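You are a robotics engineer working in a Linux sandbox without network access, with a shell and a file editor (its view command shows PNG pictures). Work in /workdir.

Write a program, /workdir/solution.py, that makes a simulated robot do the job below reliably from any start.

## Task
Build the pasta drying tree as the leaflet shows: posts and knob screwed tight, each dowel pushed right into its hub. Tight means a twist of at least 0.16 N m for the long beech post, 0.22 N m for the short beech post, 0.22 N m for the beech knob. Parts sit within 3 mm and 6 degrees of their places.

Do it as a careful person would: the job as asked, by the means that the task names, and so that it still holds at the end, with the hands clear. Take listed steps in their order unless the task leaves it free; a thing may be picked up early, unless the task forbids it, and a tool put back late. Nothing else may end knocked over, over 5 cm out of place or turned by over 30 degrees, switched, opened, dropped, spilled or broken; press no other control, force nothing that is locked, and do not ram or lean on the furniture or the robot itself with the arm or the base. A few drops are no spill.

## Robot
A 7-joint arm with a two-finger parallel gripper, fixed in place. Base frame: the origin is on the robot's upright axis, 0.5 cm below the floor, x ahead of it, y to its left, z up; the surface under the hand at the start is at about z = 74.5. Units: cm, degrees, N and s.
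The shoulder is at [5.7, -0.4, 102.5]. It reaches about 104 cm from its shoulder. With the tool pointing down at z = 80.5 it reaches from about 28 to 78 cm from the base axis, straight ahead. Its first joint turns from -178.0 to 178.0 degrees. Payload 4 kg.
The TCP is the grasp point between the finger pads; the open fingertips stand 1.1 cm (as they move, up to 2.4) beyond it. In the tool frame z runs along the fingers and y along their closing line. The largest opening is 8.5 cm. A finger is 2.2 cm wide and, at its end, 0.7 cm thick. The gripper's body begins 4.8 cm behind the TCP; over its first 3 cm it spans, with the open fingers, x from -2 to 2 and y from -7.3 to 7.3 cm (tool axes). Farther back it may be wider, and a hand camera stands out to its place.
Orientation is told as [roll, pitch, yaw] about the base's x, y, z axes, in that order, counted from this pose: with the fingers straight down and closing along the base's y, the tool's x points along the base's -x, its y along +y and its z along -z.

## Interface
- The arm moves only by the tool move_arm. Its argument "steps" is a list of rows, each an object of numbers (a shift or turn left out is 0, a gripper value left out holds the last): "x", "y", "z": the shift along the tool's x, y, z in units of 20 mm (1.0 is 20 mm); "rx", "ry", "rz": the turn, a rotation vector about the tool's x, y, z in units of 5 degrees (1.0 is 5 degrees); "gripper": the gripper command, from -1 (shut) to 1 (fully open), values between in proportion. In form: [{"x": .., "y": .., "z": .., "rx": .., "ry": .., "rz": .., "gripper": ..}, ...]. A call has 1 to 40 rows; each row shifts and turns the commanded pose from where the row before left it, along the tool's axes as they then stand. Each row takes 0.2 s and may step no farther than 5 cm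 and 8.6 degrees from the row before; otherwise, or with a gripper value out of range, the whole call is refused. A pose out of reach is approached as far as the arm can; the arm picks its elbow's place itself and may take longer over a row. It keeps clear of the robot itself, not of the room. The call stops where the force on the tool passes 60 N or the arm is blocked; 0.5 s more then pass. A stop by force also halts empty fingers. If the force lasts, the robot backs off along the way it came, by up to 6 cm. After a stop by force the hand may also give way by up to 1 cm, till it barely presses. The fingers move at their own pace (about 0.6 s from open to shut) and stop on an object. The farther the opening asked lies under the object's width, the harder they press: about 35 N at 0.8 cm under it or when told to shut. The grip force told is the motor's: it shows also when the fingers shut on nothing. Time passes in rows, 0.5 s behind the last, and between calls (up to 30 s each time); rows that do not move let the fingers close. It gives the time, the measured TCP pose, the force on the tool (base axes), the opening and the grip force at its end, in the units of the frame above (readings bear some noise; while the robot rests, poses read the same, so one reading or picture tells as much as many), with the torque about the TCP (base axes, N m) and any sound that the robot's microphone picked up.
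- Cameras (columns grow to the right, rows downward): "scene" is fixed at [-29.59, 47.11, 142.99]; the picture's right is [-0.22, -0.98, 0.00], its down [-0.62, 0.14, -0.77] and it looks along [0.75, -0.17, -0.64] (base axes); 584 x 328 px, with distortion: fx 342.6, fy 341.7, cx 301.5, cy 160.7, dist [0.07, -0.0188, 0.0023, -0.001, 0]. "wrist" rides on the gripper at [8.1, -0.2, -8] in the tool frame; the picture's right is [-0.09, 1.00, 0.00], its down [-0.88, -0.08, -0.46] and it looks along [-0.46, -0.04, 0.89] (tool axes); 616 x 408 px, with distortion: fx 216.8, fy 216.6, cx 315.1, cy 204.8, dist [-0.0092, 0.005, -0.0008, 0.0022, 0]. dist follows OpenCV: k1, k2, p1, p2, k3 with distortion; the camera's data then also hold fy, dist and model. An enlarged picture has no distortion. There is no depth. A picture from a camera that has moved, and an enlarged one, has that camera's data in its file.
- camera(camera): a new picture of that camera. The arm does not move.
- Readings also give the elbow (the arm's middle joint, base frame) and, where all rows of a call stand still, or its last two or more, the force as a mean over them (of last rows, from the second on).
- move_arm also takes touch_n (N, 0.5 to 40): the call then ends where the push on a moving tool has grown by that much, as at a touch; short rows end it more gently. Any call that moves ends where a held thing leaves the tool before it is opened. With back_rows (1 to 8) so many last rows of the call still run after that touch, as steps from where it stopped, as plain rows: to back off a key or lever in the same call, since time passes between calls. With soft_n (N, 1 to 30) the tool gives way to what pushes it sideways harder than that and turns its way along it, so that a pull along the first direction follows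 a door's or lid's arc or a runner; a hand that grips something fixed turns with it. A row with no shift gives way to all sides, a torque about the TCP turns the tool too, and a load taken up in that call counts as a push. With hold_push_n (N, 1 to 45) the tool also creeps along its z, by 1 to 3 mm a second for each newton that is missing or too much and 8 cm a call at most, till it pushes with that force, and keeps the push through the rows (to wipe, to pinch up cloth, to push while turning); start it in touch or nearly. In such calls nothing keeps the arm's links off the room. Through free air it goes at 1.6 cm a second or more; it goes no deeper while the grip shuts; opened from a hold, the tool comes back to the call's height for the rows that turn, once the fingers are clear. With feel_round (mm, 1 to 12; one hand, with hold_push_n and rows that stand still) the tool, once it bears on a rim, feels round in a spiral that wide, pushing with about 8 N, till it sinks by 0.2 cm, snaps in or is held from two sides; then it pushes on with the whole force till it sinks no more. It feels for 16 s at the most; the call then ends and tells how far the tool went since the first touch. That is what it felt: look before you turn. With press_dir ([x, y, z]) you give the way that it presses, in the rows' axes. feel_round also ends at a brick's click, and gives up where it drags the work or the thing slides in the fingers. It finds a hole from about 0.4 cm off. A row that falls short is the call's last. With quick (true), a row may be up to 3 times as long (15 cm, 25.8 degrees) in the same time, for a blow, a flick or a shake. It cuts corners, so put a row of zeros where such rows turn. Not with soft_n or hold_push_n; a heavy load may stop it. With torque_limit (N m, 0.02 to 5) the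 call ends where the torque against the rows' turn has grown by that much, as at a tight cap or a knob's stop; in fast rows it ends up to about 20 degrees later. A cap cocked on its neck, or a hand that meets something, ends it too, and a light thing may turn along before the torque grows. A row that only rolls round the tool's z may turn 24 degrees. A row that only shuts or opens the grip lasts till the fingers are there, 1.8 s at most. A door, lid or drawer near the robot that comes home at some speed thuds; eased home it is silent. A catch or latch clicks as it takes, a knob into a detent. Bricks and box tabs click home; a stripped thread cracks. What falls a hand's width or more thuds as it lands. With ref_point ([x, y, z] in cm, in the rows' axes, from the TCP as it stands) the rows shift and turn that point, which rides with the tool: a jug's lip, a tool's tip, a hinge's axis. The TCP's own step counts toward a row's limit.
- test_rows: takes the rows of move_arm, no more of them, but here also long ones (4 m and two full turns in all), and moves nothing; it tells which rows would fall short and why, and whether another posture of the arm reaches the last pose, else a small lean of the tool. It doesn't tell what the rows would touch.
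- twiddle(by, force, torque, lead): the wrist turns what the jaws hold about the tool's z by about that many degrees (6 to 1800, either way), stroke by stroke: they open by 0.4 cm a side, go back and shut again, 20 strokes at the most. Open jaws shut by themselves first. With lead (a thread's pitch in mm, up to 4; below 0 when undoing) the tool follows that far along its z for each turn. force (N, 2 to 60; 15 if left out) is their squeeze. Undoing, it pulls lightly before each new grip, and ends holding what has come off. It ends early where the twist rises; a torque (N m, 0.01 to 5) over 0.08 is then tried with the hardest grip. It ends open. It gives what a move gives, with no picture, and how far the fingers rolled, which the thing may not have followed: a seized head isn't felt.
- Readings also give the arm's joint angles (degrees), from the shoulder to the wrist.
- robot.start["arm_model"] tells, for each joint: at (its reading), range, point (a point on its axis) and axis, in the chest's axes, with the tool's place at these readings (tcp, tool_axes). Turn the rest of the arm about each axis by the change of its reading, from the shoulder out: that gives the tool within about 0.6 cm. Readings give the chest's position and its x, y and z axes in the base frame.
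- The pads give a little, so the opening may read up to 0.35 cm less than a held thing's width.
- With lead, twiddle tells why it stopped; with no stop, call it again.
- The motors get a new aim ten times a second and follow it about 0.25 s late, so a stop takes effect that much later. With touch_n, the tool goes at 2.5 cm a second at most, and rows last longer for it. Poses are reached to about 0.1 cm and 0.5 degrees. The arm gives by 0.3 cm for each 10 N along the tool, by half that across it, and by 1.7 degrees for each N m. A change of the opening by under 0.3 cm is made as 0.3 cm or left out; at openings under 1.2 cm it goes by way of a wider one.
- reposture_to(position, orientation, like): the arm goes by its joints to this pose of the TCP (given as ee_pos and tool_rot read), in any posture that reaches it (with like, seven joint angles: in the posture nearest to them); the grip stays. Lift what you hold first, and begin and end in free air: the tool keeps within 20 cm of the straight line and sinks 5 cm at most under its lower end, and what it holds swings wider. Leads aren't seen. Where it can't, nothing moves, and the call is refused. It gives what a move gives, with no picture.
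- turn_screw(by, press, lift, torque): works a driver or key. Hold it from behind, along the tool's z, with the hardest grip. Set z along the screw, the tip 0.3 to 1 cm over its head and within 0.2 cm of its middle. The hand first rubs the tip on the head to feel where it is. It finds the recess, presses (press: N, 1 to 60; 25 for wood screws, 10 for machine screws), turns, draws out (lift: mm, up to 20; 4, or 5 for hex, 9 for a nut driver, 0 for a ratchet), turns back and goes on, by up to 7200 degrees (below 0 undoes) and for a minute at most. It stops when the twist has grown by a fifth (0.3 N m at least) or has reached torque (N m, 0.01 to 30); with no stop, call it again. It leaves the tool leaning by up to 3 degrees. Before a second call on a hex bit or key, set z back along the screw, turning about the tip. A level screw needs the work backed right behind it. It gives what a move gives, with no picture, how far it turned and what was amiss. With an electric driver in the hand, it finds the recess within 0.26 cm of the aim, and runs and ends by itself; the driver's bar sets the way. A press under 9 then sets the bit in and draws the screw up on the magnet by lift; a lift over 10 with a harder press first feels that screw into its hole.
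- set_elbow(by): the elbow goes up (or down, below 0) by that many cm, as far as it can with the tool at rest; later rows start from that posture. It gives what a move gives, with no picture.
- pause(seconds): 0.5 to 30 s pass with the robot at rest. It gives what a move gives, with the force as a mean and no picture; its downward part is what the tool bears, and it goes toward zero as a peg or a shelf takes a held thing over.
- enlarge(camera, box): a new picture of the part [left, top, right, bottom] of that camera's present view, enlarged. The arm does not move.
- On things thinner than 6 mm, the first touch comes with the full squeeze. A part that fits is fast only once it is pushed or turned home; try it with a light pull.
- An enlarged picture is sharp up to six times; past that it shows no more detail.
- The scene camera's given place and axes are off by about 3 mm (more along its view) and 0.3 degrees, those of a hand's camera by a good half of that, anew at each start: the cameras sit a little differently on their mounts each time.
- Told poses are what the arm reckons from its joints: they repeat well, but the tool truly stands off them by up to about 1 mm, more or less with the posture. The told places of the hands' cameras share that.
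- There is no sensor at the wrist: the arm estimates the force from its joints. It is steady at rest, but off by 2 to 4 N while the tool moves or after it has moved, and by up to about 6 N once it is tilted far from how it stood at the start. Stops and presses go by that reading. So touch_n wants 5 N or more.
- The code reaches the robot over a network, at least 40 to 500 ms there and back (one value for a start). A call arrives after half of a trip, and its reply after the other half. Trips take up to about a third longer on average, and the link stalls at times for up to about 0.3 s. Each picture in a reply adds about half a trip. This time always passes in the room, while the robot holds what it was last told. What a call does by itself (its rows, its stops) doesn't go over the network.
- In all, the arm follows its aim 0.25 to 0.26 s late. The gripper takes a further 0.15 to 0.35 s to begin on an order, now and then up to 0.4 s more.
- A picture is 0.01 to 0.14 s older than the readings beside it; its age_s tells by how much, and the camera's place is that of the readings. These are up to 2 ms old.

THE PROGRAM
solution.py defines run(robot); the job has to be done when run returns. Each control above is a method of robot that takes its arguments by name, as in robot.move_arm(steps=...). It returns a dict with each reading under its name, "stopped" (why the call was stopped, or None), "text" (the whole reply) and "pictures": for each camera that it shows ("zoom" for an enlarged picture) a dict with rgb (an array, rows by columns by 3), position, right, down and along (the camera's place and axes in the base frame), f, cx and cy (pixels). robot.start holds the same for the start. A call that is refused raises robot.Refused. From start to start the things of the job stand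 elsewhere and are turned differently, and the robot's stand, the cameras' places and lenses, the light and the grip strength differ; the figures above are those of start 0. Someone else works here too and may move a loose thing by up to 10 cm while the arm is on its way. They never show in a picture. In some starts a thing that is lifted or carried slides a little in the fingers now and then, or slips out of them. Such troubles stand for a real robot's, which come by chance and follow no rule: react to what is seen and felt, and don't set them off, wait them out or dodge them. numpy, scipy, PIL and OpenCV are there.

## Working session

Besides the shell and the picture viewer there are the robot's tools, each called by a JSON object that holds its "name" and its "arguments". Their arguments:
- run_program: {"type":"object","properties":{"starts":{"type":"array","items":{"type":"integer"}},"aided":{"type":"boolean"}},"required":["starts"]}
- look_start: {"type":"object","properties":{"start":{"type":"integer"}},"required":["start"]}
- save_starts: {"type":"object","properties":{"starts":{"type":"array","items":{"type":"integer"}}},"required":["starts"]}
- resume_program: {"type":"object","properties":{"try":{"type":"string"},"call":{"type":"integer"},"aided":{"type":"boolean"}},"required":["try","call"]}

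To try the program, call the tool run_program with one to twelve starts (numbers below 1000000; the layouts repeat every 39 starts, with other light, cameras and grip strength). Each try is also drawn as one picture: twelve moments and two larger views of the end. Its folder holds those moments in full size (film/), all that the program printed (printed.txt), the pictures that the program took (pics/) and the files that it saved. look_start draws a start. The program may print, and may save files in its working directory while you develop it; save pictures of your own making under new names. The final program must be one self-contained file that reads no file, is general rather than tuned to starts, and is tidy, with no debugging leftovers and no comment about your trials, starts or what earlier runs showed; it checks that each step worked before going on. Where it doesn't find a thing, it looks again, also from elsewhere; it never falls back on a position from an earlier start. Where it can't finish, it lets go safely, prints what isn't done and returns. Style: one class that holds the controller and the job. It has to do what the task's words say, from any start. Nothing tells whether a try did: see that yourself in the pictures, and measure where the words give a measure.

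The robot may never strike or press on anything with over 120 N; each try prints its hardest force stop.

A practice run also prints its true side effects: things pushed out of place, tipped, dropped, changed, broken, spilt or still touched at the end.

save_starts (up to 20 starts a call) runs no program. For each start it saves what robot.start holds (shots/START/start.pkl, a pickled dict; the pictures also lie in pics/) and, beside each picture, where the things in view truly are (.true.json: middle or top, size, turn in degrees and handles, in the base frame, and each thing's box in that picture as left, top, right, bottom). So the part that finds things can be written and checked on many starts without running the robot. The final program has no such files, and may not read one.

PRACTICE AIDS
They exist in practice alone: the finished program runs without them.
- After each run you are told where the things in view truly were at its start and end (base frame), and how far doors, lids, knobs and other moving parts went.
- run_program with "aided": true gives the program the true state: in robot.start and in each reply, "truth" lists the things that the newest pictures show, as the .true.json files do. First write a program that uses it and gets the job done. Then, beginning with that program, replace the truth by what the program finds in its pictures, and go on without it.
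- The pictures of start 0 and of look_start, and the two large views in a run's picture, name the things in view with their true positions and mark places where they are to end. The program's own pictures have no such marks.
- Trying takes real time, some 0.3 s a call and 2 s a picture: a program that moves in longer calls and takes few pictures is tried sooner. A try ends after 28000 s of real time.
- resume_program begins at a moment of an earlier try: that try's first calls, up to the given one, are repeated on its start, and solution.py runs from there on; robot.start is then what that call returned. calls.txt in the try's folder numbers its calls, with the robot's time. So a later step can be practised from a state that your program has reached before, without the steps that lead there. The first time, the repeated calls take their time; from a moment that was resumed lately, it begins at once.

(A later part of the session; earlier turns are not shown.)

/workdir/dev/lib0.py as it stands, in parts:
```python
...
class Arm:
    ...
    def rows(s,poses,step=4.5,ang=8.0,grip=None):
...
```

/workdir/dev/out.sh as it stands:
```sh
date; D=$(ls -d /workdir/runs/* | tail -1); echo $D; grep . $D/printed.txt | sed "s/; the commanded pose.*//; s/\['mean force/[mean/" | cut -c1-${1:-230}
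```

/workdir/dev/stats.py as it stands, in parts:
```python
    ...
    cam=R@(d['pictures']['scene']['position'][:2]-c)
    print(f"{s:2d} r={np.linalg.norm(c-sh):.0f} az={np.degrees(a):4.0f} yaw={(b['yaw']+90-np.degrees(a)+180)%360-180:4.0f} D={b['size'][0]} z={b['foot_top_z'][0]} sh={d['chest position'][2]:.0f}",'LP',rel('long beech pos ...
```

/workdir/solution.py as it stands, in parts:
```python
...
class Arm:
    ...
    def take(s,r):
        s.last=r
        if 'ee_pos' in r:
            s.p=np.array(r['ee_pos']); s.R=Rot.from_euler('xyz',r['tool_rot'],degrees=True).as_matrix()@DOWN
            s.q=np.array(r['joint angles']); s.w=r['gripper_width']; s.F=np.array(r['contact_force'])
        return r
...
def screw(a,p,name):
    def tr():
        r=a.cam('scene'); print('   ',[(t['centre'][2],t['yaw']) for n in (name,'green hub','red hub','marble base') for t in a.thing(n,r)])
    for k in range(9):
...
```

View /workdir/view/a.png

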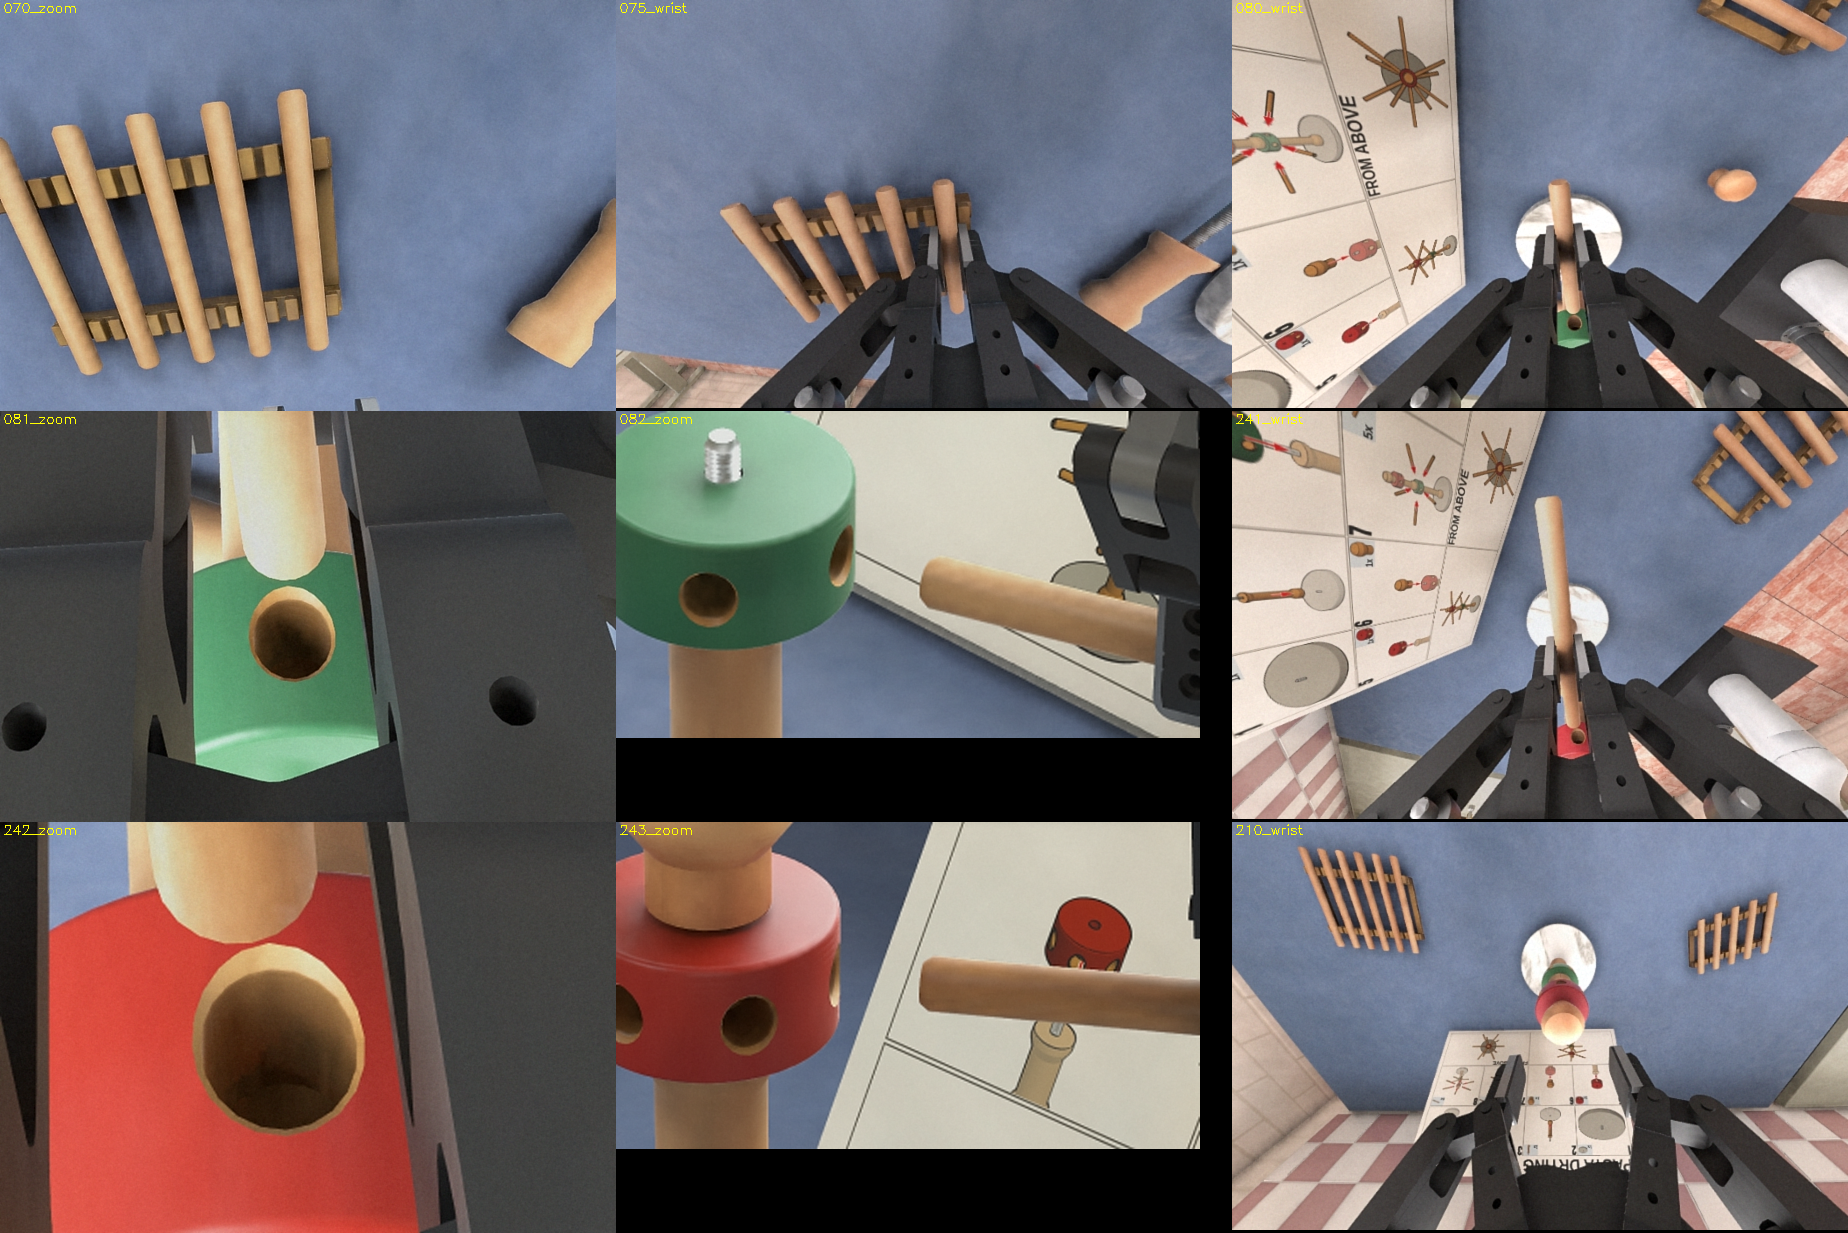

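```bash
cd /workdir && cat > dev/palm.py <<'E'
import pickle,numpy as np,cv2,glob
from scipy.spatial.transform import Rotation as Rot
DOWN=np.diag([-1.,1,-1]);rows=[]
for f in sorted(glob.glob('shots/*/start.pkl')):
    s=pickle.load(open(f,'rb'));w=s['pictures']['wrist']
    R=Rot.from_euler('xyz',s['tool_rot'],degrees=True).as_matrix()@DOWN
    c=R.T@(w['position']-s['ee_pos']);A=np.array([w['right'],w['down'],w['along']])@R
    an=np.radians(np.arange(35,75,.1));d=np.c_[-np.sin(an),0*an-c[1]/8,np.cos(an)]@A.T
    u=w['cx']+w['f']*d[:,0]/d[:,2];v=w['cy']+w['f']*d[:,1]/d[:,2]
    ok=v<w['rgb'].shape[0]-1
    g=cv2.GaussianBlur(w['rgb'].astype(np.float32).mean(2),(0,0),1)[v[ok].astype(int),u[ok].astype(int)]
    e=np.log(g[:-12])-np.log(g[12:]);i=e.argmax()+6
    rows.append([*c,np.degrees(an[i]),np.degrees(an[ok][-1]),np.degrees(np.arctan2(-A[2,0],A[2,2])),w['f'],e.max(),*w['rgb'].shape[:2]])
r=np.array(rows);np.set_printoptions(precision=2,suppress=True,linewidth=150)
print(r.min(0),r.mean(0),r.max(0),sep='\n')
a=np.radians(r[:,3]);n=np.c_[np.cos(a),np.sin(a)];b=(n*r[:,[0,2]]).sum(1);ok=np.ones(len(r),bool)
for i in range(8):
    x=np.linalg.lstsq(n[ok],b[ok],rcond=None)[0];res=n@x-b;ok=abs(res)<max(.08,2*res[ok].std())
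print(x,ok.sum(),res[ok].std())
lim=r[:,0]+(x[0]-r[:,0])*(0.7-r[:,2])/(x[1]-r[:,2]);print(np.sort(lim))
print(np.sort(r[:,1]))
print(np.sort(r[:,0]-(0.7-r[:,2])*np.tan(np.radians(r[:,4]))))
E
python dev/palm.py
```

```text
[  7.25  -0.73  -8.71  35.6   59.5   20.62 165.2    0.06 408.   616.  ]
[  7.84  -0.13  -8.32  57.94  69.09  25.26 211.61   0.98 408.   616.  ]
[  8.4    0.48  -7.98  67.3   74.9   30.17 266.5    1.71 408.   616.  ]
[ 8.13 -8.49] 56 0.21343002755922627
[-138.1   -74.47  -67.68  -45.45  -43.02  -41.63  -24.18  -16.49  -16.23  -13.54  -12.64  -11.1   -10.32   -9.49   -7.68   -7.61   -7.12   -6.44
   -5.66   -4.25   -3.16   -2.32   -1.35   -1.29   -0.21   -0.08    2.22    3.18    3.33    5.14    5.82    6.57    6.75    6.84    6.97    7.43
    7.63    7.81    7.95    8.19   10.92   13.16   13.27   13.39   13.44   16.11   16.16   18.06   19.79   28.02   28.16   28.47   28.95   30.76
   33.57   36.07   91.08  284.76  443.79]
[-0.73 -0.7  -0.67 -0.67 -0.67 -0.67 -0.66 -0.59 -0.59 -0.58 -0.58 -0.56 -0.55 -0.54 -0.53 -0.51 -0.5  -0.5  -0.46 -0.45 -0.4  -0.34 -0.26 -0.24
 -0.23 -0.22 -0.19 -0.17 -0.13 -0.12 -0.02 -0.02  0.01  0.06  0.07  0.08  0.09  0.09  0.09  0.12  0.14  0.19  0.19  0.2   0.22  0.23  0.25  0.25
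  0.27  0.29  0.31  0.37  0.39  0.4   0.44  0.44  0.44  0.48  0.48]
[-26.82 -26.39 -26.2  -26.   -25.07 -25.   -24.86 -24.86 -24.52 -24.41 -24.33 -23.35 -23.03 -22.54 -22.49 -22.19 -21.93 -19.99 -19.56 -19.07 -19.01
 -18.36 -18.   -17.51 -17.33 -17.32 -16.71 -16.19 -16.17 -16.11 -15.6  -15.44 -15.28 -15.25 -15.2  -14.7  -14.55 -14.48 -14.46 -14.07 -13.72 -13.28
 -13.25 -12.73 -11.41 -11.37 -11.29 -11.22 -10.86 -10.64 -10.26  -9.68  -9.32  -9.28  -9.27  -9.15  -8.54  -8.28  -8.05]
```

```bash
cd /workdir && cat >> dev/palm.py <<'E'
fs=sorted(glob.glob('shots/*/start.pkl'))
pred=np.degrees(np.arctan2(r[:,0]-2,-5.4-r[:,2]))
for i in np.argsort(pred): print(fs[i].split('/')[1],r[i,:8],round(pred[i],1))
E
python dev/palm.py | tail -59 | awk 'NR<=14||NR%4==0'
```

```text
28 [  7.59  -0.56  -8.66  62.    67.    23.06 211.5    0.87] 59.7
21 [  7.67   0.29  -8.69  61.7   68.5   24.37 212.3    0.65] 59.9
23 [  7.67  -0.5   -8.69  62.7   72.4   29.62 227.7    1.55] 59.9
9 [  7.42  -0.13  -8.5   42.6   63.9   21.32 217.6    0.97] 60.2
38 [  7.47   0.48  -8.51  63.4   73.2   29.22 213.4    1.13] 60.4
47 [  7.4   -0.67  -8.4   41.1   59.5   21.19 261.2    0.65] 60.9
15 [  7.3    0.23  -8.34  60.6   71.4   26.02 201.7    0.86] 61.0
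56 [  7.79  -0.58  -8.61  61.9   70.4   27.74 216.1    0.77] 61.0
7 [  7.52  -0.22  -8.45  60.7   74.9   28.48 177.3    0.71] 61.1
26 [  7.96   0.09  -8.69  62.7   67.3   23.46 223.3    1.53] 61.1
30 [  7.84   0.12  -8.62  61.8   70.9   27.69 211.4    0.9 ] 61.1
29 [  7.38  -0.54  -8.36  62.6   74.9   29.6  189.9    0.94] 61.2
27 [  8.06   0.19  -8.71  43.6   74.9   28.25 190.8    1.06] 61.4
39 [  7.96   0.07  -8.62  47.9   61.6   20.67 224.4    0.07] 61.6
18 [  7.84   0.06  -8.52  48.7   63.    21.03 220.5    1.71] 61.9
16 [  8.18   0.14  -8.66  43.1   71.    25.01 195.3    1.42] 62.2
31 [  7.25  -0.02  -8.1   66.2   66.8   20.95 201.1    1.19] 62.8
34 [  7.54   0.31  -8.19  64.8   67.3   21.67 199.7    1.44] 63.2
53 [  7.42   0.44  -8.08  58.    62.1   24.91 257.1    0.99] 63.7
52 [  7.5   -0.59  -8.07  65.4   74.9   30.17 181.6    1.13] 64.1
55 [  7.72  -0.73  -8.13  61.8   68.5   22.4  189.5    0.67] 64.5
4 [  7.73   0.44  -8.05  50.5   73.7   27.42 201.7    1.24] 65.2
51 [  8.26  -0.55  -8.26  67.    70.7   28.35 226.5    1.22] 65.4
17 [  7.82  -0.46  -8.01  66.8   69.6   30.05 241.6    0.93] 65.8
2 [  8.13   0.37  -8.11  46.2   74.9   29.3  201.1    0.87] 66.2
```

```bash
cd /workdir
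cat > dev/c1.py <<'E'
import pickle, time
from types import SimpleNamespace as Record
import cv2, numpy as np
from numpy.linalg import inv, norm
from scipy.spatial.transform import Rotation
np.set_printoptions(precision=2, suppress=True, linewidth=200)
X, Y, UP = np.eye(3)
def shift(v):
    T=np.eye(4); T[:3,3]=v; return T
def turn(axis,deg):
    T=np.eye(4); T[:3,:3]=Rotation.from_rotvec(np.multiply(axis,deg),degrees=True).as_matrix(); return T
DOWN=turn(X,180)
class B:
    def __init__(s,robot):
        s.robot=robot; st=robot.start; m=st['arm_model']
        s.shoulder=np.array(st['chest position'])+[m['point'][0][0],m['point'][0][1],m['point'][1][2]]
        s.u,s.f,s.h=42.08,31.43,30.95
        s.note(st); s.log=[]
    def note(s,r):
        s.r=r; T=shift(r['ee_pos']); T[:3,:3]=Rotation.from_euler('xyz',r['tool_rot'],degrees=True).as_matrix(); s.tool=T@turn(Y,180)
        return r
    def joints(s,T):
        w=T[:3,3]-s.h*T[:3,2]-s.shoulder; d=norm(w)
        e=np.arccos(np.clip((d*d-s.u**2-s.f**2)/(2*s.u*s.f),-1,1))
        l=np.arccos(w[2]/d)-np.arctan2(s.f*np.sin(e),s.u+s.f*np.cos(e)); a=np.arctan2(w[1],w[0])
        j=(Rotation.from_euler('ZY',[a,l+e]).inv()*Rotation.from_matrix((T@turn(UP,180))[:3,:3])).as_euler('ZYZ')
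        return np.degrees([a,l,0,e,-j[0],j[1],-j[2]])
    def fk(s,q):
        return shift(s.shoulder)@turn(UP,q[0])@turn(Y,q[1])@shift(s.u*UP)@turn(Y,q[3])@shift(s.f*UP)@turn(UP,-q[4])@turn(Y,q[5])@shift(s.h*UP)@turn(UP,180-q[6])
    def travel(s,G):
        q0=s.joints(s.tool); q1=s.joints(G)
        n=int(max(abs(q1-q0).max()/4.5,norm(G[:3,3]-s.tool[:3,3])/2.5))+3
        P=[s.fk(q0+(q1-q0)*(1-np.cos(t))/2) for t in np.linspace(0,np.pi,n+1)]
        rows=[]
        for a,b in zip(P,P[1:]):
            D=inv(a)@b; rows.append(dict(zip(('x','y','z','rx','ry','rz'),map(float,(*D[:3,3]/2,*Rotation.from_matrix(D[:3,:3]).as_rotvec(degrees=True)/5)))))
        for i in range(0,len(rows),40): s.note(s.robot.move_arm(steps=rows[i:i+40]))
        s.show(G)
    def show(s,G): print(s.r['clock'],'err',s.tool[:3,3]-G[:3,3],Rotation.from_matrix((inv(G)@s.tool)[:3,:3]).as_rotvec(degrees=True),'q',np.round(s.r['joint angles']),s.joints(G).round(),s.r['stopped'])
    def pic(s,tag,box=None):
        r=s.robot.enlarge(camera='wrist',box=box or [0,0,616,408]); s.log.append((tag,r,s.r)); 
def run(robot):
    b=B(robot); t0=time.time()
    base=np.array([t for t in robot.start['truth'] if t['name']=='marble base'][0]['centre']); d=base-b.shoulder
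    az=np.degrees(np.arctan2(d[1],d[0]))
    view=lambda a:shift([*b.shoulder[:2],115])@turn(UP,a)@shift(54*X)@turn(Y,-15)@DOWN
    d0=b.tool[:3,3]-b.shoulder; a0=np.degrees(np.arctan2(d0[1],d0[0]))
    G=view(a0)
    b.note(robot.reposture_to(position=G[:3,3].tolist(),orientation=Rotation.from_matrix((G@turn(Y,180))[:3,:3]).as_euler('xyz',degrees=True).tolist(),like=b.joints(G).tolist())); b.show(G)
    b.pic('first'); print(list(b.log[0][1]),b.log[0][1]['text'][:300])
    b.log.append(('cam',robot.camera(camera='wrist'),b.r))
    for a in ((-30,30,0) if a0<az else (30,-30,0)):
        b.travel(view(az+a)); b.pic('survey')
    r=min(norm(d[:2]),66)
    for spin in (-110,0,110):
        b.travel(shift([*b.shoulder[:2],94])@turn(UP,az)@shift(r*X)@turn(UP,spin)@DOWN); b.pic('cal',[128,60,488,300])
    b.note(robot.set_elbow(by=20)); b.show(b.tool); print(b.r['text'][-300:])
    pickle.dump((robot.start,b.log),open('c1.pkl','wb')); print('real',time.time()-t0)
    print('\n'*2600)
E
cp dev/c1.py solution.py
```

```text
(no output)
```

{"name": "run_program", "arguments": {"starts": [0], "aided": true}}

```text
start 0: the program ran to its end; ended at 43 s after 16 calls; force stops 0; side effects: none; picture: runs/018_start0/film.png
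truly, at the start (base frame, cm): marble base middle [48.8, 42.5, 76.3], turned -65.0 degrees; green hub middle [28.6, 37.8, 76.0], turned 122.0 degrees; short dowel middle [15.6, 57.4, 76.6], turned -58.0 degrees; short dowel middle [17.4, 54.5, 76.6], turned -58.0 degrees; short dowel middle [19.2, 51.6, 76.6], turned -58.0 degrees; short dowel middle [21.1, 48.7, 76.6], turned -58.0 degrees; short dowel middle [22.9, 45.7, 76.6], turned -58.0 degrees; red hub middle [43.4, 13.5, 76.0], turned 21.0 degrees; long dowel middle [61.2, 11.7, 76.6], turned -25.0 degrees; long dowel middle [64.3, 10.3, 76.6], turned -25.0 degrees; long dowel middle [67.4, 8.8, 76.6], turned -25.0 degrees; long dowel middle [70.5, 7.3, 76.6], turned -25.0 degrees; long dowel middle [73.6, 5.9, 76.6], turned -25.0 degrees; long dowel middle [76.7, 4.4, 76.6], turned -25.0 degrees; long beech post middle [36.8, 56.8, 76.4], turned -8.0 degrees; short beech post middle [60.9, 29.2, 76.4], turned 128.0 degrees
truly, at the end (base frame, cm): marble base middle [48.8, 42.5, 76.3], turned -65.0 degrees; green hub middle [28.6, 37.8, 76.0], turned 122.0 degrees; short dowel middle [15.6, 57.4, 76.6], turned -58.0 degrees; short dowel middle [17.4, 54.5, 76.6], turned -58.0 degrees; short dowel middle [19.2, 51.6, 76.6], turned -58.0 degrees; short dowel middle [21.1, 48.7, 76.6], turned -58.0 degrees; short dowel middle [22.9, 45.7, 76.6], turned -58.0 degrees; red hub middle [43.4, 13.5, 76.0], turned 21.0 degrees; long dowel middle [61.2, 11.7, 76.6], turned -25.0 degrees; long dowel middle [64.3, 10.3, 76.6], turned -25.0 degrees; long dowel middle [67.4, 8.8, 76.6], turned -25.0 degrees; long dowel middle [70.5, 7.3, 76.6], turned -25.0 degrees; long dowel middle [73.6, 5.9, 76.6], turned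 -25.0 degrees; long dowel middle [76.7, 4.4, 76.6], turned -25.0 degrees; long beech post middle [36.8, 56.8, 76.4], turned -8.0 degrees; short beech post middle [60.9, 29.2, 76.4], turned 128.0 degrees
```

```bash
cd /workdir && sh dev/out.sh
```

```text
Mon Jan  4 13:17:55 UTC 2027
/workdir/runs/018_start0
8.2 err [ 0.01 -0.01  0.03] [-0.02  0.2  -0.3 ] q [ 2. 20. -2. 64.  1. 80. -0.] [ 3. 20.  0. 64.  0. 80.  0.] None
['stopped', 'text', '1.00 times; it has an f, cx and cy of its own', 'truth', 'pictures'] 1.00 times; it has an f, cx and cy of its own
11.0 err [0.   0.14 0.  ] [-0.2  -0.    0.39] q [11. 21. -6. 64.  3. 81. -2.] [15. 20.  0. 64.  0. 80. -0.] None
16.8 err [-0.1  -0.18  0.32] [ 0.28 -0.1  -0.28] q [ 58.  22. -27.  63.  12.  82.  -8.] [75. 20.  0. 64.  0. 80. -0.] None
20.6 err [ 0.07 -0.13 -0.06] [0.35 0.   0.2 ] q [ 34.  21. -17.  64.   7.  80.  -5.] [45. 20.  0. 64.  0. 80.  0.] None
27.1 err [-0.03 -0.01 -0.03] [0.3 0.2 0.3] q [  48.   45.    8.   59.   -6.   76. -107.] [  45.   45.    0.   58.   -0.   77. -110.] None
33.6 err [ 0.05 -0.03 -0.03] [ 0.1   0.1  -0.19] q [ 37.  46. -16.  58.  12.  77.  -7.] [45. 45.  0. 58.  0. 77.  0.] None
40.2 err [ 0.03 -0.03 -0.05] [ 0.4  -0.2   0.21] q [ 29.  50. -39.  57.  30.  81.  93.] [ 45.  45.   0.  58.  -0.  77. 110.] None
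42.5 err [0. 0. 0.] [-0.  0. -0.] q [ 42.  46.  -7.  58.   5.  77. 107.] [ 45.  45.   0.  58.   0.  77. 110.] None
: [0.01, -0.02, -0.17]
gripper_width: 8.53
gripper_force: 0.1
joint angles: [41.9, 45.5, -6.6, 57.9, 5.1, 77.1, 106.9]
elbow: [28.7, 19.6, 131.99]
out of reach, approached as far as the arm can: row 1
chest position: [0.01, 0.0, 102.47]
chest axes: [[1.0, 0.0, 0.0], [0.0, 1.0, 0.0], [0.0, 0.0, 1.0]]
real 19.46185326576233
```

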